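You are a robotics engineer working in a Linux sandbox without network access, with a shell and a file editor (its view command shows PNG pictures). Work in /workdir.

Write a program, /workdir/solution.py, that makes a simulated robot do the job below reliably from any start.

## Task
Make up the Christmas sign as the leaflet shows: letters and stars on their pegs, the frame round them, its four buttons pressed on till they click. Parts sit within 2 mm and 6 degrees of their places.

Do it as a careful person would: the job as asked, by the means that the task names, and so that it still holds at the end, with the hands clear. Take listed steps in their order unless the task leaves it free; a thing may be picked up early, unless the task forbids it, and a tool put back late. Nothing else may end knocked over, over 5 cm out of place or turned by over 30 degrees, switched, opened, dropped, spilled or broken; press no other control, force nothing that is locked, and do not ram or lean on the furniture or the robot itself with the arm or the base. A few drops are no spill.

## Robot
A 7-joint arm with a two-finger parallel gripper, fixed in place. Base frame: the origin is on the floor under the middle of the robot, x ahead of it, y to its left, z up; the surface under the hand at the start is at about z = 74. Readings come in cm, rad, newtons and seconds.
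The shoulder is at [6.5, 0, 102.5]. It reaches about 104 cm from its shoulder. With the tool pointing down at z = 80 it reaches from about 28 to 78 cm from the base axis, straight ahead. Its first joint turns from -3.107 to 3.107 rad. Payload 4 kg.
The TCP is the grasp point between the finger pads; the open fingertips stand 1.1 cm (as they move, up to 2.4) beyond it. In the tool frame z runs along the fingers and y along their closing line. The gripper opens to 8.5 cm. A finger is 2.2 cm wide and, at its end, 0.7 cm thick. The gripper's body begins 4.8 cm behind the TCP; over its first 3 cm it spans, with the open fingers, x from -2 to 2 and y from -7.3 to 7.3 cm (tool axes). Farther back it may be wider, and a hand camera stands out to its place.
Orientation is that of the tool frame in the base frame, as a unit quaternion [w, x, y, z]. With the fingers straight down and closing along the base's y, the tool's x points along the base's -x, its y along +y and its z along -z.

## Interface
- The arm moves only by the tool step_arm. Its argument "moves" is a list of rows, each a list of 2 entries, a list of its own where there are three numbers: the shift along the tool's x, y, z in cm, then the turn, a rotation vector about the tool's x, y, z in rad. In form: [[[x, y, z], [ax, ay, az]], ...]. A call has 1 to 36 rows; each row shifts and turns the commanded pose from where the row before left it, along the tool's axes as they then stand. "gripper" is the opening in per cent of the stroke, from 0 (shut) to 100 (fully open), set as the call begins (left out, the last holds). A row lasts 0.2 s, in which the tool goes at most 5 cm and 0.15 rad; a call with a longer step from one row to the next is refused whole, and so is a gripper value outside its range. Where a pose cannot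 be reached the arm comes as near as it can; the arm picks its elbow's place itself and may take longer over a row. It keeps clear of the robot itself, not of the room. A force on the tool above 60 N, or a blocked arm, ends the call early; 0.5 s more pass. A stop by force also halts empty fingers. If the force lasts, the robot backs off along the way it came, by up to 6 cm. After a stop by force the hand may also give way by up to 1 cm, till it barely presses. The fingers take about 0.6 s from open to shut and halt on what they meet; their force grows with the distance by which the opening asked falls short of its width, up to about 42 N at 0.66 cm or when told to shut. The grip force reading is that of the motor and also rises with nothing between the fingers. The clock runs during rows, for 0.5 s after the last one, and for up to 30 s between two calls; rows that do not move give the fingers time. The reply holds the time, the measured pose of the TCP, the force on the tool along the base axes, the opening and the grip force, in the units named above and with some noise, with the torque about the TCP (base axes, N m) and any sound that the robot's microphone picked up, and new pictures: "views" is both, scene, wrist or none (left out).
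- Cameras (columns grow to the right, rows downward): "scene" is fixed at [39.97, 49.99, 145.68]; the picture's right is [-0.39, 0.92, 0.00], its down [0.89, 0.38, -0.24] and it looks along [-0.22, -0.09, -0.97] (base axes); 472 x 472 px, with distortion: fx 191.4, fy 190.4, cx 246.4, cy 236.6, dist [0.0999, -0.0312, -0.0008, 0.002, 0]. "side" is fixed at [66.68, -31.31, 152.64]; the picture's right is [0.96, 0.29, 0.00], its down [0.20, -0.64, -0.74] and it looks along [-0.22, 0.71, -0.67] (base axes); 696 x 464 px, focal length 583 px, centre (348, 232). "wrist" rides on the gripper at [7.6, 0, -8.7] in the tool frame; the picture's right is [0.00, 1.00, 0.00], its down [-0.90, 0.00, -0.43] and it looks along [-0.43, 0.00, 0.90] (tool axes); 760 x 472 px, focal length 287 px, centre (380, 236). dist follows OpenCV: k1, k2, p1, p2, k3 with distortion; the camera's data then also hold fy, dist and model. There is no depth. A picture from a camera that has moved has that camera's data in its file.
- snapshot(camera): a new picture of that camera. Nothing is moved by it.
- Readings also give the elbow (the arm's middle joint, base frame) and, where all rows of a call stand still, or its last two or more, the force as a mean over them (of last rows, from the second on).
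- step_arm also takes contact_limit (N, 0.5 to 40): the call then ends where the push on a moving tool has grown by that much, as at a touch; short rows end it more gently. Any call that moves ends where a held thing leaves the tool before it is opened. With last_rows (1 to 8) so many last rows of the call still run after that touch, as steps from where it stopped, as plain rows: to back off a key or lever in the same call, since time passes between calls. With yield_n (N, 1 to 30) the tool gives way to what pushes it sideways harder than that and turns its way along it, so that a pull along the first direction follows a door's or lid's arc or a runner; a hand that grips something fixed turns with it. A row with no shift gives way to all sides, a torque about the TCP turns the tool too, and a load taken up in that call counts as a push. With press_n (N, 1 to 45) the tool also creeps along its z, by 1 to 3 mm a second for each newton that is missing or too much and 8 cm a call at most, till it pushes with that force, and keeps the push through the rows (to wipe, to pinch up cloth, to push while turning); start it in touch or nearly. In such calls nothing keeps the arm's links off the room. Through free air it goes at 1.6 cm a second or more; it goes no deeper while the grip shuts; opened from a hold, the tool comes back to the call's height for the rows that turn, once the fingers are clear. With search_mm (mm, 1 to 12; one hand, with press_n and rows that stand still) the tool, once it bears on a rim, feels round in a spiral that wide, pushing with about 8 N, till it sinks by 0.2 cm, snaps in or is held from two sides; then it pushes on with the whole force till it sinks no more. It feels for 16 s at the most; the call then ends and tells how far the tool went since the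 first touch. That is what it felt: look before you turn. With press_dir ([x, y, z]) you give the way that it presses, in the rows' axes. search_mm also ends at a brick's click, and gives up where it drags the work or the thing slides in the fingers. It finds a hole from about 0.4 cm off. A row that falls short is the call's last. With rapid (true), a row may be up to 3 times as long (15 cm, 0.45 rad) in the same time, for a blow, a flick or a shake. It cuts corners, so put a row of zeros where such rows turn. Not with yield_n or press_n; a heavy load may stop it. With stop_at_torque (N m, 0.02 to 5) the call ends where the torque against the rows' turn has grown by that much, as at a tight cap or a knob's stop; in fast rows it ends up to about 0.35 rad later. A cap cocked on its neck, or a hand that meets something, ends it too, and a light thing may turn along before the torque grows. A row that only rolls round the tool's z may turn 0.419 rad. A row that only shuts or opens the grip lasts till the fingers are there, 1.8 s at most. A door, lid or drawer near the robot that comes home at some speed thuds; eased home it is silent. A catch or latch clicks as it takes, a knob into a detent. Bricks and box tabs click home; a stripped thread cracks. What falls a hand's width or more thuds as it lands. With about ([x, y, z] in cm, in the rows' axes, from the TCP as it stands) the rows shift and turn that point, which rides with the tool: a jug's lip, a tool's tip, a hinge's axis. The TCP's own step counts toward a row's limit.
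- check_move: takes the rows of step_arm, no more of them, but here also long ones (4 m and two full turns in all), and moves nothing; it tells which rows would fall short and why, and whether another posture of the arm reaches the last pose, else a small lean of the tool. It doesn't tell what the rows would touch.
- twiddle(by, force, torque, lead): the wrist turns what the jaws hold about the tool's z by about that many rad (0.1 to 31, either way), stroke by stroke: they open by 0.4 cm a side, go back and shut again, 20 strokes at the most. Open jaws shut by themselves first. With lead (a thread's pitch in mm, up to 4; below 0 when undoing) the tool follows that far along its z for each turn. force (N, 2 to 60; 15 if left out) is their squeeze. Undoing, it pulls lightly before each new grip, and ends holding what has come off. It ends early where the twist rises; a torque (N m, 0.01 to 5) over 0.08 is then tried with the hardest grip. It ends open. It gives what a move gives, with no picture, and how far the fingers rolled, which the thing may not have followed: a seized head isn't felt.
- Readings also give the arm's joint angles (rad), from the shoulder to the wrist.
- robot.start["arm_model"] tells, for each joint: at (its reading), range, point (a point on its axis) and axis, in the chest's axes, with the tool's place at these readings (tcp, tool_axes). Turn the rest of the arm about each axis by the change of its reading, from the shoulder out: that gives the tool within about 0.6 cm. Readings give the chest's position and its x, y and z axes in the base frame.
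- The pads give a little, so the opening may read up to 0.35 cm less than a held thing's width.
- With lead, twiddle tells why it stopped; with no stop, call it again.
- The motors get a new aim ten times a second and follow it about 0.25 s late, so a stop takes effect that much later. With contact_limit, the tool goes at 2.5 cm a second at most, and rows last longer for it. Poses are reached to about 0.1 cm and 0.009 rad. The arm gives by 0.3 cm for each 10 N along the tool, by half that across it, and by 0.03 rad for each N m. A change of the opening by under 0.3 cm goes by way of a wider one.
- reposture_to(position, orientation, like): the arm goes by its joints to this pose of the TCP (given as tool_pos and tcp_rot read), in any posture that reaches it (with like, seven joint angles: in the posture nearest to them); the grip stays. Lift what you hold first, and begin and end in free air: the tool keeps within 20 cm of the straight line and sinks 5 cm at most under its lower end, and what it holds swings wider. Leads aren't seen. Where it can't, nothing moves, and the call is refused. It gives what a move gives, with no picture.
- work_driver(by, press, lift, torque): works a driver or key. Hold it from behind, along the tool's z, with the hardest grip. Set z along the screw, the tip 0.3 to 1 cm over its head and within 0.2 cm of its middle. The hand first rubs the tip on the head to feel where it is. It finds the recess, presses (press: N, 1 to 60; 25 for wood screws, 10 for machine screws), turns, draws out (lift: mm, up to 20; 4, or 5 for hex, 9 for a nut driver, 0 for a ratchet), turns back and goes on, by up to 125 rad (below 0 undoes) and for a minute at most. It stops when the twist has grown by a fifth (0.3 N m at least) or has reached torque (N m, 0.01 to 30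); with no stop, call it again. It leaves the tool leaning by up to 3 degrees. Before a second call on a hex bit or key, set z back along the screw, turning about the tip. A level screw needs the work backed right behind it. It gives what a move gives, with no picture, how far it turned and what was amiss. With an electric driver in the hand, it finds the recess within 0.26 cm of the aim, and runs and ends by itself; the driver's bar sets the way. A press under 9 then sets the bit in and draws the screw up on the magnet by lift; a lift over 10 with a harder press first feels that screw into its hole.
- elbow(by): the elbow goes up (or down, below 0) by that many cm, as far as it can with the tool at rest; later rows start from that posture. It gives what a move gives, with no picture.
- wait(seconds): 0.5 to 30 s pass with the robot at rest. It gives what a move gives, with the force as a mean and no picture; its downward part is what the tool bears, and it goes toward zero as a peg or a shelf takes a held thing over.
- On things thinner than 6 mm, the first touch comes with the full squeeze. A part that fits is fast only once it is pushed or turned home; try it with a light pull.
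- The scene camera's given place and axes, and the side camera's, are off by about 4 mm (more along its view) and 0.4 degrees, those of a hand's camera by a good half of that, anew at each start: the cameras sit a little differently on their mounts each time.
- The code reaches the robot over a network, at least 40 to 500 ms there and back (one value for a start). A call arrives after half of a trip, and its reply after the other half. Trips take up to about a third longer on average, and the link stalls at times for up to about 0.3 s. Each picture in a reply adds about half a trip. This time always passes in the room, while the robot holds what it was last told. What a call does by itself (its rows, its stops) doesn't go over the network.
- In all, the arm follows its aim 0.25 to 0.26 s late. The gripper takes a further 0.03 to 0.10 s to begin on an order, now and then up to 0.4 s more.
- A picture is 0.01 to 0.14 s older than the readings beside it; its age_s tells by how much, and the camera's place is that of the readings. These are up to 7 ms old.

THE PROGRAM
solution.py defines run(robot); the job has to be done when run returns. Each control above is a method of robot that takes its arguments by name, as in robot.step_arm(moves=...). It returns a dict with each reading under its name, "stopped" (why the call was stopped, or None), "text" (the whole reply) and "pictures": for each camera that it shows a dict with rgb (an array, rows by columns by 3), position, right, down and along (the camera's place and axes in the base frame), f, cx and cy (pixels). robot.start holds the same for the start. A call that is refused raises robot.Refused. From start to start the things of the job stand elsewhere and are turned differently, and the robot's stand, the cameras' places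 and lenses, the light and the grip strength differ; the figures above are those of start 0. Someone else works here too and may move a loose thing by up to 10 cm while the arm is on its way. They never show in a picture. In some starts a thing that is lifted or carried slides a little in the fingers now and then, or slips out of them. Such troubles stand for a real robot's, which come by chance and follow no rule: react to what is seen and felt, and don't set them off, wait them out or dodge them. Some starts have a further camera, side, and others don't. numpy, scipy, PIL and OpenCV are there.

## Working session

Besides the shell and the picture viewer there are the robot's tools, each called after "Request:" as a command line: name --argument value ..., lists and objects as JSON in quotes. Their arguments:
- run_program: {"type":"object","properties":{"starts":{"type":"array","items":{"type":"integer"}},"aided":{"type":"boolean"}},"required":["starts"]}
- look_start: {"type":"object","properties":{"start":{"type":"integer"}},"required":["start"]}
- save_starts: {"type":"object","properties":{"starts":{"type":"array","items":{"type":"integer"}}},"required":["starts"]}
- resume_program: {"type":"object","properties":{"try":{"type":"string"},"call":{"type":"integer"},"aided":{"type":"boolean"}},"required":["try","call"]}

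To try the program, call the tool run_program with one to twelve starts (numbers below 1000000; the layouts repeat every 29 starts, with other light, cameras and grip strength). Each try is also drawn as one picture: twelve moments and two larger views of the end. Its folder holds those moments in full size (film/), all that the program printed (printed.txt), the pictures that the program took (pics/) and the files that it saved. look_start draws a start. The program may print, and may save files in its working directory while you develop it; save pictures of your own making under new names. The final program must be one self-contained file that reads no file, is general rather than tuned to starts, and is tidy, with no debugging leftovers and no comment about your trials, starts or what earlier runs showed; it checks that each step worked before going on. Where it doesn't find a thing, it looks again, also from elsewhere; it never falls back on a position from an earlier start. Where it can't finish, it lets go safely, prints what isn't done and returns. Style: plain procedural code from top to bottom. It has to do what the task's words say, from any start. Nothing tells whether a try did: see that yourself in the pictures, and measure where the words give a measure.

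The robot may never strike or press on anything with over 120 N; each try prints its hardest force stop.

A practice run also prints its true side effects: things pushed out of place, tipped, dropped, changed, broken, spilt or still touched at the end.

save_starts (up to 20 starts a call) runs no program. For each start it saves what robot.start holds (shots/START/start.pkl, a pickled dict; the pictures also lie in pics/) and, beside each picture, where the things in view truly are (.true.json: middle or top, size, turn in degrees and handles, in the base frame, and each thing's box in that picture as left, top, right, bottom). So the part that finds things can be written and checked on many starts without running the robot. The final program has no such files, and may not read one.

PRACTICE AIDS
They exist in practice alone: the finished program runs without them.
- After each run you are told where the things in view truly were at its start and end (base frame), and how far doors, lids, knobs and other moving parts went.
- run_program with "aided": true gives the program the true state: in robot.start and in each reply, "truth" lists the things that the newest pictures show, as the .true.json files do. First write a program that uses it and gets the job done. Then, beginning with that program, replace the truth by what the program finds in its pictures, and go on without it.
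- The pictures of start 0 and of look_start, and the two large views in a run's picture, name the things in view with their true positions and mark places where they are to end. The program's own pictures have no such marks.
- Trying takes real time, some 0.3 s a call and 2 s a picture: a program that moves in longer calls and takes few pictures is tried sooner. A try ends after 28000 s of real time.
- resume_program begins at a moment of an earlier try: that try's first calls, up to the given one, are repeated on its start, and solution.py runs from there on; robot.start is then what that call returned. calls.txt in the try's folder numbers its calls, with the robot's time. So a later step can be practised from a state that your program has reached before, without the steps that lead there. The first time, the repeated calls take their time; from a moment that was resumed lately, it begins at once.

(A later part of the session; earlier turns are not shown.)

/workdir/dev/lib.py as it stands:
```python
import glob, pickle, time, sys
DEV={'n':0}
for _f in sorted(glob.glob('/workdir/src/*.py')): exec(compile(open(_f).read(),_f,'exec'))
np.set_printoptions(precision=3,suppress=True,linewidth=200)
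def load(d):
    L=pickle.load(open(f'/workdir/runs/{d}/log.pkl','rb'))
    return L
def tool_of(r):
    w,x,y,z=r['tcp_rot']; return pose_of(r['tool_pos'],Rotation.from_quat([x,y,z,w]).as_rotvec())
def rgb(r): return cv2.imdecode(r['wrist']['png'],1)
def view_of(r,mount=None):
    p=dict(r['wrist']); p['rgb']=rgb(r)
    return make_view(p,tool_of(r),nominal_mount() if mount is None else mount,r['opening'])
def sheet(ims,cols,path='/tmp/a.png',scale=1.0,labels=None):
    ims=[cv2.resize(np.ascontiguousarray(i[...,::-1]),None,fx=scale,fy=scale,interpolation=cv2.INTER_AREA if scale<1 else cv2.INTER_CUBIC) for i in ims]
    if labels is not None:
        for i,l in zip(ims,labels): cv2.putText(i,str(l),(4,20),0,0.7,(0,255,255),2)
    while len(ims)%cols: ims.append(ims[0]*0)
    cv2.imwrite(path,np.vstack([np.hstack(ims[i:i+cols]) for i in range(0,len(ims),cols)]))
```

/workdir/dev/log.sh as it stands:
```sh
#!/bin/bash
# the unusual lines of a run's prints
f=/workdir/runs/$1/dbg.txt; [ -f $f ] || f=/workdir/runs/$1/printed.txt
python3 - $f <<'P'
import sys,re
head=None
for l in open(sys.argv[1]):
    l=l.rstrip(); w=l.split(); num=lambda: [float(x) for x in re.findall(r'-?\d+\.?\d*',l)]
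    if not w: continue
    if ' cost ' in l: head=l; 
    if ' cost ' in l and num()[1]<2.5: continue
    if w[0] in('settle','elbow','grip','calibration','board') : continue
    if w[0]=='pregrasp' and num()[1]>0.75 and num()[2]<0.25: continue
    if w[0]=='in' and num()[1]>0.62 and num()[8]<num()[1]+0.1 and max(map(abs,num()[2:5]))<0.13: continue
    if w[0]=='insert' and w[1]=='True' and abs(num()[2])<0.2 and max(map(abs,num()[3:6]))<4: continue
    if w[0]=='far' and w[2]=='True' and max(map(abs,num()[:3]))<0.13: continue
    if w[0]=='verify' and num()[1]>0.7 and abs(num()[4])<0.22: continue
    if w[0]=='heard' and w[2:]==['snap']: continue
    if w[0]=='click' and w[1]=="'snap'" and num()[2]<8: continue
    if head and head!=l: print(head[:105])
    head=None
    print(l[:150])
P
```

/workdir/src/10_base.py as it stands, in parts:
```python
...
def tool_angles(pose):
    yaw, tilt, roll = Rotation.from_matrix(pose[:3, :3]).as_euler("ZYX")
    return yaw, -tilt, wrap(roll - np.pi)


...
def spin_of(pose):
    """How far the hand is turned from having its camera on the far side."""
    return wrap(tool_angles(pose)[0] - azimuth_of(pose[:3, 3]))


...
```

```bash
cd /workdir/dev; ./log.sh 008_start15 | sed -n '31,62p'; python3 - <<'E'
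from lib import *
import pickle
for i in range(29):
    s=pickle.load(open(f'../shots/{i}/start.pkl','rb')); j=np.array(s['joint angles']); T=tool_of(s)
    if i in(0,12) or abs(j[2])>0.5 or j[1]<0 or j[3]<0 or j[5]<0.3 or abs(j[4])>0.5: print(i,j,T[:3,3],np.array(tool_angles(T)),round(spin_of(T),2))
print([(a['range']) for a in s['arm_model']['joints']] if 'joints' in s['arm_model'] else s['arm_model'])
E
```

```text
   found 141 0 [  4.1 -48.9  74. ] 0.0 0.88
brown long strip t 410.4 cost 1.1 grip [-5.3 -0.   2.8] [3.14 0.24 0.  ] [-1.2  0.7  0.1  1.6 -0.1  0.8  
   stop 154 stopped in row 6: the force on the tool changed by as much as was asked; the commanded pos False [ 0.5  0.7 -0.2]
brown long strip: a finger met something beside the part
brown long strip t 423.2 cost 1.1 grip [5.3 0.  2.8] [0.   0.24 0.  ] [-1.2  0.6 -0.4  2.1  0.   0.4  0.8
   stop 161 stopped in row 7: the held thing left the tool; the commanded pose is now the measured one False [-3.5 -1.1  0.6]
brown long strip: the part slipped out of the fingers
   found 165 2 [ 32.2 -35.5  74.9] 0.48 0.7
brown long strip t 464.5 cost 1.2 grip [-6.8  0.   2.8] [ 3.14 -0.15  0.  ] [-1.1  0.5  0.   1.3 -0.   1.
   pregrasp 166 0.35 [0.867 0.01 ]
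brown long strip: the part isn't where it was
   found 168 0 [ 27.  -31.3  74. ] 0.0 0.95
brown long strip t 514.6 cost 2.5 grip [-6.5  0.   2.7] [ 3.14 -0.    0.  ] [-1.3  1.  -0.1  1.  -0.1  1.   1.2]
   pregrasp 183 0.54 [0.185 0.097]
brown long strip: the part isn't where it was
   found 195 8 [ 32.2 -35.5  74.8] 0.49 0.7
brown long strip t 614.1 cost 2.9 grip [-6.5  0.   2.7] [ 3.14 -0.    0.  ] [-1.2  0.5 -0.   1.3  0.   1.  -0. ]
   pregrasp 196 0.57 [0.138 0.077]
brown long strip: the part isn't where it was
   found 207 8 [ 32.2 -35.5  74.9] 0.48 0.7
brown long strip t 717.9 cost 2.6 grip [5.8 0.  2.7] [ 0. -0.  0.] [-1.3  0.5 -0.3  1.3  0.2  1.  -0.1]
   pregrasp 208 0.53 [0.185 0.119]
brown long strip: the part isn't where it was
   found 219 8 [ 32.1 -35.5  74.9] 0.49 0.7
brown long strip t 813.2 cost 2.2 grip [6.5 0.  2.7] [ 0. -0.  0.] [-1.5  0.5 -0.6  1.3  0.3  1.1 -0.2]
   pregrasp 220 0.0 [0.627 0.261]
brown long strip: the part isn't where it was
   resync 229 0.707875947787035 0.004136340503988164
   found 231 8 [ 32.1 -35.5  74.9] 0.49 0.7
brown long strip t 908.6 cost 2.6 grip [5.8 0.  2.7] [ 0. -0.  0.] [-1.4  0.5 -0.4  1.3  0.2  1.1 -0.2]
   pregrasp 232 0.04 [0.513 0.194]
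brown long strip: the part isn't where it was
0 [ 1.484  0.326  0.094  1.382 -0.031  1.435  1.751] [ 12.64  44.21 107.06] [ 3.142 -0.     0.   ] 1.72
5 [ 2.073 -0.806  1.386  1.62   0.794  1.669  2.473] [ 45.61  -5.98 104.67] [ 3.14  -0.002 -0.   ] -2.99
7 [ 2.119 -0.719  1.375  1.684  0.705  1.611  2.37 ] [ 43.31  -0.43 105.32] [ 3.14  -0.002 -0.   ] -3.13
9 [ 0.031  0.283 -0.586  1.504  0.157  1.403  2.515] [ 42.14  18.43 106.88] [ 3.142 -0.     0.   ] 2.67
11 [-0.611  0.426 -1.121  1.56   0.387  1.4    2.601] [ 45.57   6.09 104.98] [ 3.142 -0.     0.   ] 2.99
12 [ 1.672  0.412 -0.056  1.497  0.024  1.234  1.41 ] [-0.54 45.98 99.73] [ 3.142 -0.     0.   ] 1.43
14 [-0.431  0.618 -0.939  1.389  0.496  1.381  2.632] [ 54.11   4.91 100.48] [ 3.142 -0.     0.   ] 3.04
19 [-0.733  0.396 -1.405  1.567  0.393  1.51   2.459] [ 40.9    8.98 108.88] [ 3.142 -0.     0.   ] 2.89
20 [-0.169  0.527 -0.787  1.197  0.365  1.555  2.592] [ 52.81  12.77 107.88] [ 3.142 -0.     0.   ] 2.88
25 [-0.164  0.356 -0.78   1.696  0.265  1.199  2.459] [42.28 16.01 99.87] [ 3.142 -0.     0.   ] 2.73
{'at': [1.23883, 0.31957, 0.00227, 1.50395, -0.00087, 1.31807, 1.90503], 'range': [[-3.05433, 3.05433], [-2.19911, 2.19911], [-3.05433, 3.05433], [0.03491, 2.53073], [-3.05433, 3.05433], [-2.04204, 2.04204], [-3.05433, 3.05433]], 'point': [[6.0, 0.0, -12.84], [6.51, -0.18, 0.0], [9.26, 5.86, 19.97], [10.82, 12.32, 39.95], [16.84, 31.59, 34.73], [20.19, 41.29, 32.09], [20.17, 41.29, 15.34]], 'axis': [[0.0, 0.0, 1.0], [-0.9454, 0.326, 0.0], [-0.1024, -0.297, -0.9494], [-0.9447, 0.328, -0.0007], [-0.3177, -0.9146, 0.25], [-0.9446, 0.3281, 0.0001], [0.0001, -0.0001, 1.0]], 'slides': [False, False, False, False, False, False, False], 'tcp': [20.17, 41.3, 1.14], 'tool_axes': [[-1.0, 0.0001, 0.0001], [0.0001, 1.0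, 0.0001], [-0.0001, 0.0001, -1.0]]}
```

```bash
cd /workdir && ls && wc -l src/* && cat build.sh && cat src/10_base.py src/20_shapes.py
```

```text
build.sh
dev
pics
runs
shots
solution.py
src
start0
  157 src/10_base.py
  159 src/20_shapes.py
  213 src/30_see.py
  167 src/40_find.py
  141 src/45_plan.py
  183 src/50_move.py
  141 src/60_survey.py
  286 src/70_work.py
 1447 total
#!/bin/bash
cd /workdir
if [ "$1" = final ]; then cat src/*.py | grep -v '#DBG' > solution.py; else cat src/*.py dev/logtail.py > solution.py; fi
python3 -c "import ast;ast.parse(open('solution.py').read())"; wc -l solution.py
"""Makes up the HO HO HO sign: letters, stars, frame strips and corner buttons, in the leaflet's order.

Everything is found with the hand camera. Lengths are in cm, angles in rad, poses are 4 x 4 matrices.
A part's own frame has its origin in the middle of its underside.
"""
from itertools import product
from types import SimpleNamespace

import cv2
import numpy as np
from scipy.ndimage import gaussian_filter1d, maximum_filter
from scipy.optimize import least_squares
from scipy.spatial.transform import Rotation

# ---------------------------------------------------------------- the robot and the kit

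TABLE = 74.0                    # the table's height, refined when the camera is calibrated
SHOULDER = np.array([6.0, 0.0, 102.5])
UPPER_ARM, FOREARM, HAND = 42.1, 31.4, 30.95
REACH = 73.1                    # farthest that the wrist is sent from the shoulder
STROKE = 8.5
CAMERA_PLACE, CAMERA_LEAN = (7.6, 0.0, -8.7), 0.445
CLEAR_HEIGHT = 6.0              # things are carried this high over the table

BOARD_SIZE = (28.0, 19.0, 1.8)
CHECK = 1.25                    # side of a gingham square
THICK = 1.2                     # of letters, stars and strips
PEG_HEIGHT, POST_HEIGHT = 1.0, 2.1
LEAFLET_SIZE, LEAFLET_LEAN = (42.6, 30.2), 0.52
UP = np.array([0.0, 0.0, 1.0])


# ---------------------------------------------------------------- poses

def pose_of(position=(0, 0, 0), turn=(0, 0, 0)):
    pose = np.eye(4)
    pose[:3, :3] = Rotation.from_rotvec(turn).as_matrix()
    pose[:3, 3] = position
    return pose


def flat_pose(x, y, z, yaw):
    return pose_of((x, y, z), (0, 0, yaw))


def inverse(pose):
    return np.linalg.inv(pose)


def carry(pose, points):
    return np.asarray(points) @ pose[:3, :3].T + pose[:3, 3]


def shifted(pose, shift):
    return pose_of(shift) @ pose


def turn_of(pose):
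    return Rotation.from_matrix(pose[:3, :3]).as_rotvec()


def yaw_of(pose):
    return np.arctan2(pose[1, 0], pose[0, 0])


def slope_of(pose):
    return np.arccos(np.clip(pose[2, 2], -1, 1))


def apart(a, b):
    """The distance and the angle between two poses."""
    between = inverse(a) @ b
    return np.linalg.norm(between[:3, 3]), np.linalg.norm(turn_of(between))


def wrap(angle):
    return (angle + np.pi) % (2 * np.pi) - np.pi


def unit(vectors):
    return vectors / np.maximum(np.linalg.norm(vectors, axis=-1, keepdims=True), 1e-9)


def heading(angle):
    return np.array([np.cos(angle), np.sin(angle), 0.0])


def azimuth_of(position):
    return np.arctan2(position[1] - SHOULDER[1], position[0] - SHOULDER[0])


def tool_pose(position, yaw, tilt=0.0, roll=0.0):
    """The tool pointing down with its camera towards yaw; tilt swings the fingers to that side."""
    pose = pose_of(position)
    pose[:3, :3] = Rotation.from_euler("ZYX", [yaw, -tilt, np.pi + roll]).as_matrix()
    return pose


def tool_angles(pose):
    yaw, tilt, roll = Rotation.from_matrix(pose[:3, :3]).as_euler("ZYX")
    return yaw, -tilt, wrap(roll - np.pi)


def nominal_mount():
    """The hand camera in the tool's frame; its axes are the picture's right, down and along."""
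    mount = pose_of(CAMERA_PLACE)
    c, s = np.cos(CAMERA_LEAN), np.sin(CAMERA_LEAN)
    mount[:3, :3] = np.array([[0, 1, 0], [-c, 0, -s], [-s, 0, c]]).T
    return mount


def finger_tip(opening):
    """How far the fingertips stand beyond the TCP."""
    return 2.41 - 5.7 + np.sqrt(5.7 ** 2 - (opening / 2 - 0.65) ** 2)


def wrist_of(pose):
    return pose[:3, 3] - HAND * pose[:3, 2]


def posture_for(pose):
    """The seven joint angles that give this tool pose with the elbow up, or None out of reach."""
    wrist = wrist_of(pose)
    span = np.linalg.norm(wrist - SHOULDER)
    if not 30 < span <= REACH:
        return None
    azimuth = azimuth_of(wrist)
    rise = np.arcsin((wrist[2] - SHOULDER[2]) / span)
    lift = np.arccos((UPPER_ARM ** 2 + span ** 2 - FOREARM ** 2) / (2 * UPPER_ARM * span))
    elbow = np.arccos((span ** 2 - UPPER_ARM ** 2 - FOREARM ** 2) / (2 * UPPER_ARM * FOREARM))
    pitch = rise + lift - elbow
    forearm = np.cos(pitch) * heading(azimuth) + np.sin(pitch) * UP
    across = heading(azimuth + np.pi / 2)
    x, z = pose[:3, 0], pose[:3, 2]
    hinge = unit(np.cross(forearm, z))
    twist = np.arctan2(-forearm @ np.cross(across, hinge), across @ hinge)
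    bend = np.arccos(np.clip(forearm @ z, -1, 1))
    spin = np.arctan2(x @ hinge, x @ np.cross(z, hinge))
    return [azimuth, np.pi / 2 - rise - lift, 0.0, elbow, twist, bend, spin]


def spin_of(pose):
    """How far the hand is turned from having its camera on the far side."""
    return wrap(tool_angles(pose)[0] - azimuth_of(pose[:3, 3]))


def reachable(pose):
    joints = posture_for(pose)
    return joints is not None and joints[5] < 1.98 and abs(spin_of(pose)) < 2.4


def strain(pose):
    """A cost for an awkward wrist: turned far round, or nearly straight."""
    joints = posture_for(pose)
    return 0.12 * spin_of(pose) ** 2 + 3 * max(0.3 - joints[5], 0) + 1.5 * max(abs(joints[4]) - 1.6, 0)


# ---------------------------------------------------------------- the shapes of the kit

GRID = 0.04                     # cell of the distance tables


def oval(half_x, half_y, power=2.0, centre=(0.0, 0.0), count=48):
    angles = np.linspace(0, 2 * np.pi, count, endpoint=False)
    c, s = np.cos(angles), np.sin(angles)
    radii = (np.abs(c / half_x) ** power + np.abs(s / half_y) ** power) ** (-1 / power)
    return np.c_[radii * c, radii * s] + centre


def oblong(half_x, half_y):
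    return np.array([(-half_x, -half_y), (half_x, -half_y), (half_x, half_y), (-half_x, half_y)])


def along_polygon(corners, spacing):
    """Points along a closed polygon, and the normals on its right-hand side."""
    points, normals = [], []
    for a, b in zip(corners, np.roll(corners, -1, axis=0)):
        count = max(1, round(np.linalg.norm(b - a) / spacing))
        points += [a + (b - a) * (k + 0.5) / count for k in range(count)]
        normals += [unit(np.array([b[1] - a[1], a[0] - b[0]]))] * count
    return np.array(points), np.array(normals)


def make_shape(outer, openings=(), holes=(), hole_radius=0.27, height=THICK, turns=2, tab=None):
    """A flat part: its edges as points with outward normals, and a table of distances from it.

    tab is where a strip's half-thick ends begin, and their lower and upper face.
    """
    rims = [oval(hole_radius, hole_radius, centre=hole, count=12)[::-1] for hole in holes]
    pieces = [along_polygon(ring, 0.2) for ring in [outer, *(o[::-1] for o in openings), *rims]]
    edge, normal = (np.concatenate(column) for column in zip(*pieces))
    half = np.abs(outer).max(axis=0) + 2.0
    solid = np.zeros(np.round(2 * half[::-1] / GRID).astype(int), np.uint8)
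    cv2.fillPoly(solid, [np.round((ring + half) / GRID).astype(np.int32) for ring in [outer, *openings]], 1)
    distance = GRID * (cv2.distanceTransform(1 - solid, cv2.DIST_L2, 5) - cv2.distanceTransform(solid, cv2.DIST_L2, 5))
    shape = SimpleNamespace(edge=edge, normal=np.c_[normal, np.zeros(len(normal))], half=half, distance=distance,
                            rim=np.arange(len(edge)) >= len(edge) - 12 * len(holes), height=height, turns=turns,
                            tab=tab or (np.inf, 0.0, height), radius=np.linalg.norm(outer, axis=1).max(),
                            holes=np.array(holes, float).reshape(-1, 2), profile=None)
    inner = (edge - 0.4 * normal)[~shape.rim][::3]
    for hole in holes:
        inner = inner[np.linalg.norm(inner - hole, axis=1) > hole_radius + 0.15]
    shape.face = np.c_[inner, faces_at(shape, inner[:, 0])[1]]
    shape.hull = np.concatenate([np.c_[edge, z] for z in faces_at(shape, edge[:, 0])])
    return shape


def faces_at(shape, x):
    """The heights of the lower and the upper face at these x."""
    on_tab = np.abs(x) > shape.tab[0]
    return np.where(on_tab, shape.tab[1], 0.0), np.where(on_tab, shape.tab[2], shape.height)


def outline_distance(shape, points):
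    """How far points lie outside the part's outline, seen from above (below zero inside)."""
    inside = np.clip(points[..., :2], -shape.half + GRID, shape.half - 2 * GRID)
    cells = np.round((inside + shape.half) / GRID).astype(int)
    return shape.distance[cells[..., 1], cells[..., 0]] + np.linalg.norm(points[..., :2] - inside, axis=-1)


def solid_distance(shape, points):
    low, high = faces_at(shape, points[..., 0])
    return np.maximum(outline_distance(shape, points), np.maximum(points[..., 2] - high, low - points[..., 2]))


def make_shapes():
    h_half = np.array([(0.8, -0.55), (0.8, -2.5), (2.1, -2.5), (2.1, 2.5), (0.8, 2.5), (0.8, 0.55)])
    star = np.array([(2.4 if k % 2 == 0 else 1.2) * heading(np.pi / 2 + k * np.pi / 5)[:2] for k in range(10)])
    pair = [(-1.45, 0.0), (1.45, 0.0)]
    shapes = {
        "H": make_shape(np.r_[h_half, -h_half], holes=pair),
        "O": make_shape(oval(2.1, 2.5, 3.0), [oval(0.8, 1.28, 3.0, count=28)], pair),
        "star": make_shape(star, holes=[(0.0, 0.0)], turns=5),
        "long strip": make_shape(oblong(14.0, 0.9), (), [(-13.1, 0), (13.1, 0)], 0.36, tab=(12.2, 0.0, 0.6)),
        "short strip": make_shape(oblong(9.5, 0.9), (), [(-8.6, 0), (8.6, 0)], 0.36, tab=(7.7, 0.6, 1.2)),
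        "button": make_shape(oval(0.8, 0.8, count=24), height=1.5, turns=0),
        "board": make_shape(oblong(BOARD_SIZE[0] / 2, BOARD_SIZE[1] / 2), height=BOARD_SIZE[2]),
    }
    profile = [(0.72, 0.0), (0.8, 0.1), (0.8, 1.0), (0.62, 1.35), (0.3, 1.47)]
    shapes["button"].profile = np.concatenate([np.c_[oval(r, r, count=36), np.full(36, z)] for r, z in profile])
    return shapes


SHAPES = make_shapes()


def board_places():
    """The leaflet's steps: for each, the kind and colour of its parts and their places on the board."""
    def place(kind, colour, x, y, yaw=0.0, z=0.0):
        return SimpleNamespace(kind=kind, colour=colour, shape=SHAPES[kind], filled=False,
                               pose=flat_pose(x, y, BOARD_SIZE[2] + z, yaw))
    words = [("red", -6.0, 3.6), ("green", 6.0, 3.6), ("white", 0.0, -3.6)]
    steps = [[place("H", colour, x - 2.5, y), place("O", colour, x + 2.5, y)] for colour, x, y in words]
    steps.append([place("star", "yellow", x, -3.6) for x in (-8.7, 8.7)])
    steps.append([place("long strip", "brown", 0.0, y) for y in (8.6, -8.6)])
    steps.append([place("short strip", "brown", x, 0.0, np.pi / 2) for x in (-13.1, 13.1)])
    steps.append([place("button", "red", x, y, z=THICK) for y in (8.6, -8.6) for x in (-13.1, 13.1)])
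    return steps


def pegs_of(place):
    """The feet of the pegs or posts that a place has, on the board, and their height."""
    holes = place.shape.holes if len(place.shape.holes) else np.zeros((1, 2))
    feet = carry(place.pose, np.c_[holes, np.zeros(len(holes))])
    feet[:, 2] = BOARD_SIZE[2]
    return feet, PEG_HEIGHT if place.kind in ("H", "O", "star") else POST_HEIGHT


def gingham_edges():
    """Points on the lines of the gingham, with normals from the light side to the dark."""
    left, top, level = -BOARD_SIZE[0] / 2, BOARD_SIZE[1] / 2, BOARD_SIZE[2]
    points, normals = [], []
    for column, row in product(range(22), range(15)):
        points.append((left + CHECK * (column + 1), top - CHECK * (row + 0.5), level))
        normals.append(((-1) ** column, 0, 0))
        if row < 14:
            points.append((left + CHECK * (column + 0.5), top - CHECK * (row + 1), level))
            normals.append((0, -(-1) ** row, 0))
    normals = np.array(normals, float)
    return np.array(points), np.cross(UP, normals), normals


def leaflet_edges():
    """Points round the leaflet's two pictures of the finished sign, with normals towards their insides."""
    prints = [[(-14.0, 8.55), (-4.7, 6.65), (-6.35, 1.2), (-15.8, 3.15)],
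              [(5.1, 8.0), (15.35, 8.0), (15.35, 1.1), (5.1, 1.1)]]
    points, normals = (np.concatenate(c) for c in zip(*(along_polygon(np.array(p), 1.2) for p in prints)))
    sheet = np.array([[1, 0, 0], [0, np.sin(LEAFLET_LEAN), np.cos(LEAFLET_LEAN)]])
    return points @ sheet, (normals[:, ::-1] * (-1, 1)) @ sheet, normals @ sheet


GINGHAM, LEAFLET = gingham_edges(), leaflet_edges()


def finger_points(opening):
    """Points on the pads and fingers, in the tool's frame."""
    gap, tip = opening / 2, finger_tip(opening)
    points = [(x, gap + y, tip - back) for x in np.linspace(-1.1, 1.1, 7) for y in (0.0, 0.4, 0.75)
              for back in (0.0, 0.6, 1.3, 2.5)]
    points += [(x, gap + y, tip - back) for x in np.linspace(-0.7, 0.7, 5)
               for y, back in ((1.0, 0.5), (1.2, 0.9), (1.3, 1.5), (1.3, 2.5))]
    return np.concatenate([np.array(points) * (1, side, 1) for side in (1, -1)])


def body_points(opening):
    """Points on the rest of the hand, the cameras and the wrist, in the tool's frame."""
    gap, tip = opening / 2, finger_tip(opening)
    points = [(x, gap + y, tip - back) for x in (-1.5, 1.5) for y, back in ((1.4, 3.2), (3.3, 4.1))]
    points += [(x, min(7.3, gap + 5.0), z) for x in (-2.0, 2.0) for z in (-6.0, -9.0)]
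    points += [(x, 2.2, z) for x in (5.5, 10.0) for z in (-7.8, -12.5)]
    points += [(9.0, 4.6, z) for z in (-15.0, -22.0)]
    points += [(4.7 * np.cos(a), 4.7 * np.sin(a), z) for a in np.linspace(0, np.pi, 5)
               for z in (-7.5, -13.0, -19.0, -25.0, -33.0)]
    return np.concatenate([np.array(points) * (1, side, 1) for side in (1, -1)])
```

```bash
cd /workdir && cat src/30_see.py src/40_find.py
```

```text
# ---------------------------------------------------------------- measuring in a picture

def ramp(values, low, high):
    return np.clip((values - low) / (high - low), 0, 1).astype(np.float32)


def colour_maps(rgb):
    """For each colour of the kit, a picture that is about 1 on it and 0 elsewhere; white is brightness."""
    r, g, b = cv2.split(cv2.GaussianBlur(rgb, (0, 0), 0.5))
    value = (r + g + b) / 3
    redness, yellowness, warmth = (r - g) / (r + g + 20), (g - b) / (g + b + 20), (r - b) / (r + b + 20)
    return {
        "red": ramp(redness, 0.16, 0.36),
        "green": ramp((g - np.maximum(r, b)) / (2 * g + 20), 0.01, 0.10) * ramp(-redness, 0.03, 0.10),
        "yellow": ramp(yellowness, 0.12, 0.22) * ramp(redness, -0.03, 0.02),
        "brown": (ramp(warmth, 0.04, 0.17) * ramp(-redness, -0.32, -0.22) * ramp(-yellowness, -0.26, -0.19)
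                  * ramp(-value / np.percentile(value, 85), -0.9, -0.7)),
        "white": np.log(value + 10) / 0.2,
        "warmth": warmth,
        "plain": ramp(-np.abs(warmth) - np.abs(redness), -0.28, -0.2),
    }


def make_view(picture, tool, mount, opening):
    rgb = picture["rgb"].astype(np.float32)
    view = SimpleNamespace(rgb=rgb, maps=colour_maps(rgb), tool=tool, camera=tool @ mount, focal=picture["f"],
                           centre=np.array([picture["cx"], picture["cy"]]) - 0.5)
    view.in_picture = np.zeros(rgb.shape[:2], np.uint8)
    view.in_picture[3:-3, 3:-3] = 1
    cover(view, view.in_picture, carry(tool, list(product((-3.0, 2.8), (-3.2, 3.2), (-5.8, -8.0)))))
    view.clear = view.in_picture.copy()
    gap, tip = opening / 2, finger_tip(opening)
    pad = [(x, gap + y, tip - back) for x in (-1.13, 1.13) for y, back in ((0, 0.05), (0.8, 0.05), (0, 4.0), (1.3, 4.0))]
    links = [(x, y, z) for x in (-1.5, 1.6) for y, z in
             ((gap, tip - 3.8), (gap + 2.9, tip - 5.2), (gap / 4 + 0.3, -7.0), (min(7.3, gap + 4.6), -8.0))]
    for piece, side in product((pad, links), (1, -1)):
        cover(view, view.clear, carry(tool, np.array(piece) * (1, side, 1)))
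    return view


def project(view, points):
    local = (np.asarray(points) - view.camera[:3, 3]) @ view.camera[:3, :3]
    return view.centre + view.focal * local[..., :2] / np.maximum(local[..., 2:], 0.5)


def pick(image, pixels):
    """The picture's values at these pixels; zero beyond its border."""
    flat = pixels.reshape(-1, 2).astype(np.float32)
    rows = np.concatenate([flat, np.zeros((1024 - len(flat) % 1024, 2), np.float32)]).reshape(-1, 1024, 2)
    values = cv2.remap(image, rows, None, cv2.INTER_LINEAR)
    return values.reshape(-1, *image.shape[2:])[:len(flat)].reshape(pixels.shape[:-1] + image.shape[2:])


def cover(view, mask, points):
    """Strikes out of the mask what a convex body with these points hides."""
    hull = cv2.convexHull(np.clip(project(view, points), -5000, 5000).round().astype(np.int32))
    cv2.fillConvexPoly(mask, hull, 0)
    cv2.polylines(mask, [hull], True, 0, 5)


def seen_edges(shape, colour, eye):
    """The edges by which a part shows from a point of its frame: points, tangents, normals, hole rims."""
    if shape.profile is not None:
        rays = shape.profile - eye
        sight = unit(rays.mean(axis=0))
        across = unit(np.cross(sight, (0.3, 0.7, 0.1)))
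        flat = rays @ np.array([across, np.cross(sight, across)]).T / (rays @ sight)[:, None]
        corners = shape.profile[cv2.convexHull(flat.astype(np.float32), returnPoints=False)[:, 0]]
        closed = np.r_[corners, corners[:1]]
        way = np.r_[0, np.cumsum(np.linalg.norm(np.cross(np.diff(closed, axis=0), sight), axis=1))]
        points = np.array([np.interp(np.linspace(0, way[-1], 40, endpoint=False), way, c) for c in closed.T]).T
        tangents = unit(np.roll(points, -1, axis=0) - np.roll(points, 1, axis=0))
        normals = unit(np.cross(tangents, sight))
        normals *= np.sign((normals * (points - points.mean(axis=0))).sum(axis=1))[:, None]
        return points, tangents, normals, np.zeros(len(points), bool)
    low, high = faces_at(shape, shape.edge[:, 0])
    side_shows = ((eye[:2] - shape.edge) * shape.normal[:, :2]).sum(axis=1) > 0
    by_top = shape.rim | (colour == "white")
    points = np.c_[shape.edge, np.where(side_shows & ~by_top, low, high)]
    beside = points + 0.15 * shape.normal
    levels = np.linspace(0.05, shape.height - 0.05, 5)[:, None, None]
    rays = eye + (beside - eye) * (levels - eye[2]) / (beside[:, 2:] - eye[2])
    slant = np.linalg.norm(eye[:2] - shape.edge, axis=1) / abs(eye[2])
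    keep = np.where(shape.rim, slant * (high - low) > 0.3, by_top | (solid_distance(shape, rays).min(axis=0) > 0))
    return points[keep], np.cross(UP, shape.normal[keep]), shape.normal[keep], shape.rim[keep]


def find_edges(view, pose, edges, colour, mask, reach):
    """Looks across each model edge for the real one: where the colour ends, within reach pixels."""
    points, tangents, normals = edges[:3]
    rims = edges[3] if len(edges) > 3 else np.zeros(len(points), bool)
    pixels = project(view, carry(pose, points))
    along = unit(project(view, carry(pose, points + 0.01 * tangents)) - pixels)
    across = along[:, ::-1] * (1, -1)
    outward = project(view, carry(pose, points + 0.01 * normals)) - pixels
    across *= np.where((across * outward).sum(axis=1) < 0, -1, 1)[:, None]
    offsets = np.arange(-reach - 2.5, reach + 2.6, 0.5)
    lines = pixels[:, None] + across[:, None] * offsets[:, None]
    lines = lines + along[:, None] * np.array([-0.8, 0.0, 0.8])[:, None, None, None]
    level = np.where(rims[:, None], pick(view.maps["white"], lines).mean(axis=0) / 2,
                     pick(view.maps[colour], lines).mean(axis=0))
    fall = -gaussian_filter1d(level, 2.0, axis=1, order=1) * 5
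    sharp = np.linalg.norm(gaussian_filter1d(pick(view.rgb, lines).mean(axis=0), 1.3, axis=1, order=1), axis=2)
    rating = np.minimum(fall, 0.6) * (1 + 0.15 * np.minimum(fall, 2)) * (1 - 0.25 * (offsets / reach) ** 2)
    best = np.where(np.abs(offsets) <= reach, rating, -np.inf).argmax(axis=1)
    peak = np.where(np.abs(offsets - offsets[best, None]) <= 1.0, sharp, 0).argmax(axis=1)
    index = np.arange(len(points))
    before, middle, after = (sharp[index, peak + k] for k in (-1, 0, 1))
    offset = offsets[peak] + 0.5 * np.clip((before - after) / np.minimum(2 * (before - 2 * middle + after), -1e-6), -1, 1)
    visible = pick(mask, pixels) > 0
    return SimpleNamespace(points=points, normals=normals, pixels=pixels + across * offset[:, None], across=across,
                           offset=offset, visible=visible, found=visible & (fall[index, best] > 0.12))


def edge_gaps(view, pose, edges):
    """How many pixels the model's edges lie outside those that were found."""
    gaps = project(view, carry(pose, edges.points[edges.found])) - edges.pixels[edges.found]
    return (gaps * edges.across[edges.found]).sum(axis=1)


def tamed(gaps, scale):
    return np.sign(gaps) * np.sqrt(np.log1p((gaps / scale) ** 2))


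def fit_edges(view, pose, edges_from, colour, mask, freedom, reaches, pivot=None):
    """Moves a model onto its edges in the picture. freedom is how far it may shift along and turn about
    the axes of pivot (or its own). Gives the pose and, for each edge point, whether it lies on an edge."""
    pivot = pose if pivot is None else pivot
    start, guess = inverse(pivot) @ pose, np.zeros(7)

    def moved(x):
        return pivot @ pose_of(x[:3] * freedom[:3], x[3:6] * freedom[3:]) @ start

    for reach in (*reaches, None):
        pose = moved(guess)
        edges = find_edges(view, pose, edges_from(carry(inverse(pose), view.camera[:3, 3])), colour, mask, reach or 2)
        if reach is None or edges.found.sum() < 8:
            break
        guess = least_squares(lambda x: np.r_[tamed(edge_gaps(view, moved(x), edges) - 0.03 * x[6], reach / 3), x],
                              guess, method="lm", xtol=1e-4, ftol=1e-4, max_nfev=120).x
    edges.good = edges.found & (np.abs(edges.offset) < 1.0)
    return pose, edges


def fit_part(view, part, pose, freedom, reaches=(5, 3, 2), mask=None, pivot=None):
    """The part's pose near a first guess, how well it matches there (0 to 1) and the share of it in sight."""
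    pose, edges = fit_edges(view, pose, lambda eye: seen_edges(part.shape, part.colour, eye), part.colour,
                            view.clear if mask is None else mask, np.array(freedom), reaches, pivot)
    if edges.visible.sum() < 12:
        return pose, 0.0, 0.0
    sides = np.round(np.arctan2(edges.normals[:, 1], edges.normals[:, 0]) / (np.pi / 2)).astype(int) % 4
    worst = min((edges.good[edges.visible & (sides == k)].mean() for k in range(4)
                 if (edges.visible & (sides == k)).sum() > 4), default=0.0)
    match = min(edges.good[edges.visible].mean(), worst + 0.35, face_colour(view, part, pose, mask) + 0.2)
    return pose, match, edges.visible.mean()


def face_colour(view, part, pose, mask=None):
    """The share of the part's upper face that has its colour in the picture."""
    pixels = project(view, carry(pose, part.shape.face))
    pixels = pixels[pick(view.clear if mask is None else mask, pixels) > 0]
    if len(pixels) < 3:
        return 0.0
    level = pick(view.maps[part.colour], pixels)
    if part.colour != "white":
        return (level > 0.35).mean()
    even = (np.abs(level - np.median(level)) < 0.5) & (level > np.percentile(view.maps["white"][::8, ::8], 70) - 2.0)
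    return (even & (pick(view.maps["plain"], pixels) > 0.5)).mean()


def best_guesses(view, edges, colour, poses, width, count=1, mask=None):
    """Of many poses, those at which the colour changes most across the model's edges."""
    points, normals = edges[0], edges[2]
    keep = np.linspace(0, len(points) - 1, min(len(points), 70)).astype(int)
    pair = np.stack([points[keep] - width * normals[keep], points[keep] + width * normals[keep]])
    ratings = []
    for batch in np.array_split(poses, len(poses) // 3000 + 1):
        pixels = project(view, np.einsum("hij,spj->shpi", batch[:, :3, :3], pair) + batch[None, :, None, :3, 3])
        inner, outer = pick(view.maps[colour], pixels)
        visible = pick(view.clear if mask is None else mask, pixels).min(axis=0)
        ratings.append((np.clip(inner - outer, -1, 1) * visible).mean(axis=1))
    return poses[np.argsort(-np.concatenate(ratings))[:count]]


def from_above(view, image, centre, half, level, cell):
    """The picture laid flat on a level plane round a centre, where it's clear of the hand, and the cells' places."""
    steps = np.arange(-half, half, cell)
    places = np.stack([*np.meshgrid(centre[0] + steps, centre[1] + steps), np.full((len(steps),) * 2, level)], axis=-1)
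    pixels = project(view, places)
    return pick(image, pixels), pick(view.clear, pixels).astype(np.float32), places


def local_contrast(level, clear, width):
    mean = cv2.GaussianBlur(level * clear, (0, 0), width) / (cv2.GaussianBlur(clear, (0, 0), width) + 1e-3)
    return np.tanh(2 * (level - mean))


def match_turned(image, places, cell, pattern, radius, yaws, least, count):
    """Slides a pattern over the flat picture at each yaw; gives the best peaks as poses."""
    steps = cell * np.arange(-int(radius / cell), int(radius / cell) + 1)
    grid = np.stack([*np.meshgrid(steps, steps), np.zeros((len(steps),) * 2)], axis=-1)
    best, best_yaw = np.full(image.shape, -1.0), np.zeros(image.shape)
    for yaw in yaws:
        weights = pattern(carry(flat_pose(0, 0, 0, -yaw), grid))
        weights = np.where(weights > 0, weights / weights[weights > 0].sum(), -weights / weights[weights < 0].sum())
        rating = cv2.filter2D(image, -1, weights.astype(np.float32), borderType=cv2.BORDER_CONSTANT)
        best_yaw[rating > best] = yaw
        best = np.maximum(best, rating)
    peaks = np.argwhere((best == maximum_filter(best, int(2.0 / cell))) & (best > least))
    peaks = sorted(map(tuple, peaks), key=lambda peak: -best[peak])[:count]
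    return [flat_pose(*places[peak], best_yaw[peak]) for peak in peaks]


# ---------------------------------------------------------------- finding things in a picture

# How far a fit may shift a part along its x, y, z and turn it about them.
LYING = (1.0, 1.0, 0.0, 0.0, 0.0, 0.3)
FALLEN = (1.0, 1.0, 0.7, 0.2, 0.2, 0.3)
SEATED = (0.05, 0.05, 0.5, 0.03, 0.03, 0.03)
GRIPPED = (0.1, 0.1, 0.02, 0.004, 0.004, 0.05)
SLID = (0.5, 0.1, 0.5, 0.02, 0.2, 0.1)


def part_guesses(view, part, centre, half, floor, count):
    """Where such a part may lie flat at this height, by its colour and outline."""
    shape, white = part.shape, part.colour == "white"
    cell = 0.25 if shape.radius > 5 else 0.16
    level = floor + (shape.height if white else shape.height / 2)
    image, clear, places = from_above(view, view.maps[part.colour], centre, half + shape.radius, level, cell)
    if white:
        plain = from_above(view, view.maps["plain"], centre, half + shape.radius, level, cell)[0]
        image = np.minimum(local_contrast(image, clear, 1.2 / cell), 2 * plain - 1) / 1.5

    def pattern(points):
        distance = outline_distance(shape, points)
        ends = 1 + 4.0 * (shape.radius > 5) * (np.abs(points[..., 0]) > shape.radius - 1.0)
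        return ends * (1.0 * (distance < -0.1) - ((distance > 0.15) & (distance < (0.6 if white else 1.0))))

    period = 2 * np.pi / shape.turns if shape.turns else 0.01
    yaws = np.arange(0, period, 0.45 / shape.radius)
    guesses = match_turned(image * clear, places, cell, pattern, shape.radius + 1.2, yaws, 0.3, count)
    return [shifted(guess, (floor - level) * UP) for guess in guesses]


def find_parts(job, view, part, centre, half, floor=0.0, freedom=LYING):
    """Parts of this kind that lie about this high over the table round a centre, each with its match."""
    found = []
    for guess in part_guesses(view, part, centre, half, job.table + floor, 6):
        on_board = outline_distance(SHAPES["board"], carry(inverse(job.board), guess[:3, 3])) < 0.0
        if leaflet_hides(job, view, guess[:3, 3]) or (on_board and floor == 0.0):
            continue
        pose, match, in_sight = fit_part(view, part, guess, freedom)
        ends = project(view, carry(pose, part.shape.hull[np.abs(part.shape.hull[:, 0]) > part.shape.radius - 0.3]))
        whole = in_sight > 0.7 and (part.shape.radius < 5 or pick(view.clear, ends).mean() > 0.9)
        if match > 0.7 and whole and carry(pose, part.shape.hull)[:, 2].min() > job.table - 0.5:
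            found.append((match, pose))
    return found


def leaflet_hides(job, view, point):
    if job.leaflet is None:
        return False
    sight = np.linspace(point, view.camera[:3, 3], 60)
    return leaflet_distance(job, sight).min() < 0.0


def leaflet_distance(job, points):
    """How far points are from the leaflet with its stand."""
    x, y, z = np.moveaxis(carry(inverse(job.leaflet), points), -1, 0)
    before = z * np.sin(LEAFLET_LEAN) - y * np.cos(LEAFLET_LEAN)
    above = z - LEAFLET_SIZE[1] * np.cos(LEAFLET_LEAN)
    return np.maximum.reduce([before, above, np.abs(x) - LEAFLET_SIZE[0] / 2, y - 20.0])


def find_leaflet(job, view):
    """The pose of the middle of the leaflet's lower edge, with y away from its reader, or None."""
    azimuth = azimuth_of(job.board[:3, 3])
    centre = job.board[:3, 3] * (1, 1, 0) + 18 * heading(azimuth) + job.table * UP
    steps = np.arange(-26.0, 26.1, 1.3)
    shifts = np.array([pose_of(centre + (x, y, 0)) for x, y in product(steps, steps)])
    turns = np.array([flat_pose(0, 0, 0, azimuth - np.pi / 2 + turn) for turn in np.arange(-1.1, 1.11, 0.08)])
    poses = (shifts[:, None] @ turns[None]).reshape(-1, 4, 4)
    soft = SimpleNamespace(**{**vars(view), "maps": {"white": cv2.GaussianBlur(view.maps["white"], (0, 0), 3) / 4}})
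    for guess in best_guesses(soft, LEAFLET, "white", poses, 1.1, 5):
        pose, edges = fit_edges(view, guess, lambda eye: LEAFLET, "white", view.clear, np.array(LYING), (9, 6, 4, 2))
        if (edges.found & (np.abs(edges.offset) < 1.6)).mean() > 0.7:
            return pose
    return None


def past_hand(job, view):
    """Where the picture shows neither the hand nor the part in it."""
    mask = view.clear.copy()
    if job.held is not None:
        cover(view, mask, carry(view.tool @ job.held.in_hand, job.held.shape.hull[::3]))
    return mask


def bare_board(job, view, board):
    """Where the picture shows the gingham: not behind the hand or the parts on the board."""
    mask = past_hand(job, view)
    for place in job.places:
        if place.filled:
            cover(view, mask, carry(board @ place.pose, place.shape.hull[::3]))
    return mask


def board_marks(job, view, board):
    """How many of the pegs and parts on the board are in sight, and how many of them show where they should."""
    mask, bare, results = past_hand(job, view), bare_board(job, view, board), []
    cloth = project(view, carry(board, GINGHAM[0][::5]))
    cloth = pick(view.maps["warmth"], cloth[pick(bare, cloth) > 0])
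    for place in job.places:
        if place.filled and place.shape.radius < 5:
            if pick(mask, project(view, carry(board @ place.pose, place.shape.face))).mean() > 0.6:
                results.append(face_colour(view, place, board @ place.pose, mask) > 0.75)
        elif not place.filled and place.shape.radius < 5 and len(cloth):
            feet, height = pegs_of(place)
            pixels = project(view, carry(board, feet + (height - 0.3) * UP))
            shown = pick(mask if place.kind == "button" else bare, pixels) > 0
            results += list(pick(view.maps["warmth"], pixels[shown]) > np.median(cloth) + 0.07)
    return len(results), sum(results)


def fit_board(job, view, board, reaches=(6, 3, 2), loose=1.0):
    """The board's pose near a first guess as this picture has it, with its edges; None if it isn't there."""
    freedom = np.array([1.0, 1.0, 0.03 * loose, 0.001 * loose, 0.001 * loose, 0.1])
    board, edges = fit_edges(view, board, lambda eye: GINGHAM, "white", bare_board(job, view, board), freedom, reaches)
    in_sight, shown = board_marks(job, view, board)
    print('   board fit', edges.good.sum(), edges.visible.sum(), 'marks', shown, in_sight)  #DBG
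    if edges.good.sum() < max(25, 0.6 * edges.visible.sum()) or in_sight < 2 or shown < 0.7 * in_sight:
        return None
    return SimpleNamespace(pose=board, edges=edges, marks=shown)


def find_gingham(job, view, centre, half):
    """Searches the picture round a centre for the gingham. The pose may be off by some squares or a half turn."""
    cell, level, mask = 0.25, job.table + BOARD_SIZE[2], past_hand(job, view)
    image, _, places = from_above(view, view.maps["white"], centre, half + 15, level, cell)
    plain = from_above(view, view.maps["plain"] * mask, centre, half + 15, level, cell)[0]

    def pattern(points):
        x, y = points[..., 0] + BOARD_SIZE[0] / 2, BOARD_SIZE[1] / 2 - points[..., 1]
        inside = (x > 0) & (x < BOARD_SIZE[0]) & (y > 0) & (y < BOARD_SIZE[1])
        return inside * (np.sin(np.pi * x / CHECK) + np.sin(np.pi * y / CHECK))

    image = local_contrast(image, plain, 1.5 / cell) * plain
    for guess in match_turned(image, places, cell, pattern, 17.0, np.arange(0, np.pi, 0.045), 0.12, 1):
        pose, edges = fit_edges(view, shifted(guess, -BOARD_SIZE[2] * UP), lambda eye: GINGHAM, "white", mask,
                                np.array([1.0, 1.0, 0.3, 0.01, 0.01, 0.1]), (4, 2))
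        if edges.good.sum() > 80:
            return pose
    return None


def find_board(job, view, centre, half):
    """Finds the gingham, and tells by the pegs and parts on it just where and which way round the board lies."""
    guess = find_gingham(job, view, centre, half)
    if guess is None:
        return None
    half_turn = flat_pose(23 * CHECK - BOARD_SIZE[0], BOARD_SIZE[1] - 15 * CHECK, 0, np.pi)
    poses = [way @ pose_of((2 * CHECK * i, 2 * CHECK * j, 0)) for way in (guess, guess @ half_turn)
             for i, j in product(range(-3, 4), range(-3, 4))]
    fitted = fit_board(job, view, max(poses, key=lambda pose: board_marks(job, view, pose)[1]), (3, 2), loose=10)
    return fitted if fitted is not None and fitted.marks >= 5 else None


def laid_flat(job, pose):
    return flat_pose(pose[0, 3], pose[1, 3], job.table, yaw_of(pose))


def note_clutter(job, view):
    """Strikes from the map of unknown things all cells where this picture shows bare table."""
    smooth = cv2.GaussianBlur(view.maps["white"], (0, 0), 1.2)
    busy = (np.hypot(*np.gradient(smooth)) > 0.15) | (view.maps["plain"] < 0.5)
    busy = cv2.morphologyEx(busy.astype(np.uint8), cv2.MORPH_CLOSE, np.ones((13, 13), np.uint8))
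    bare = cv2.dilate(1 - busy, np.ones((7, 7), np.uint8)) * view.clear
    job.clutter = job.clutter[pick(bare, project(view, job.clutter)) == 0]
```

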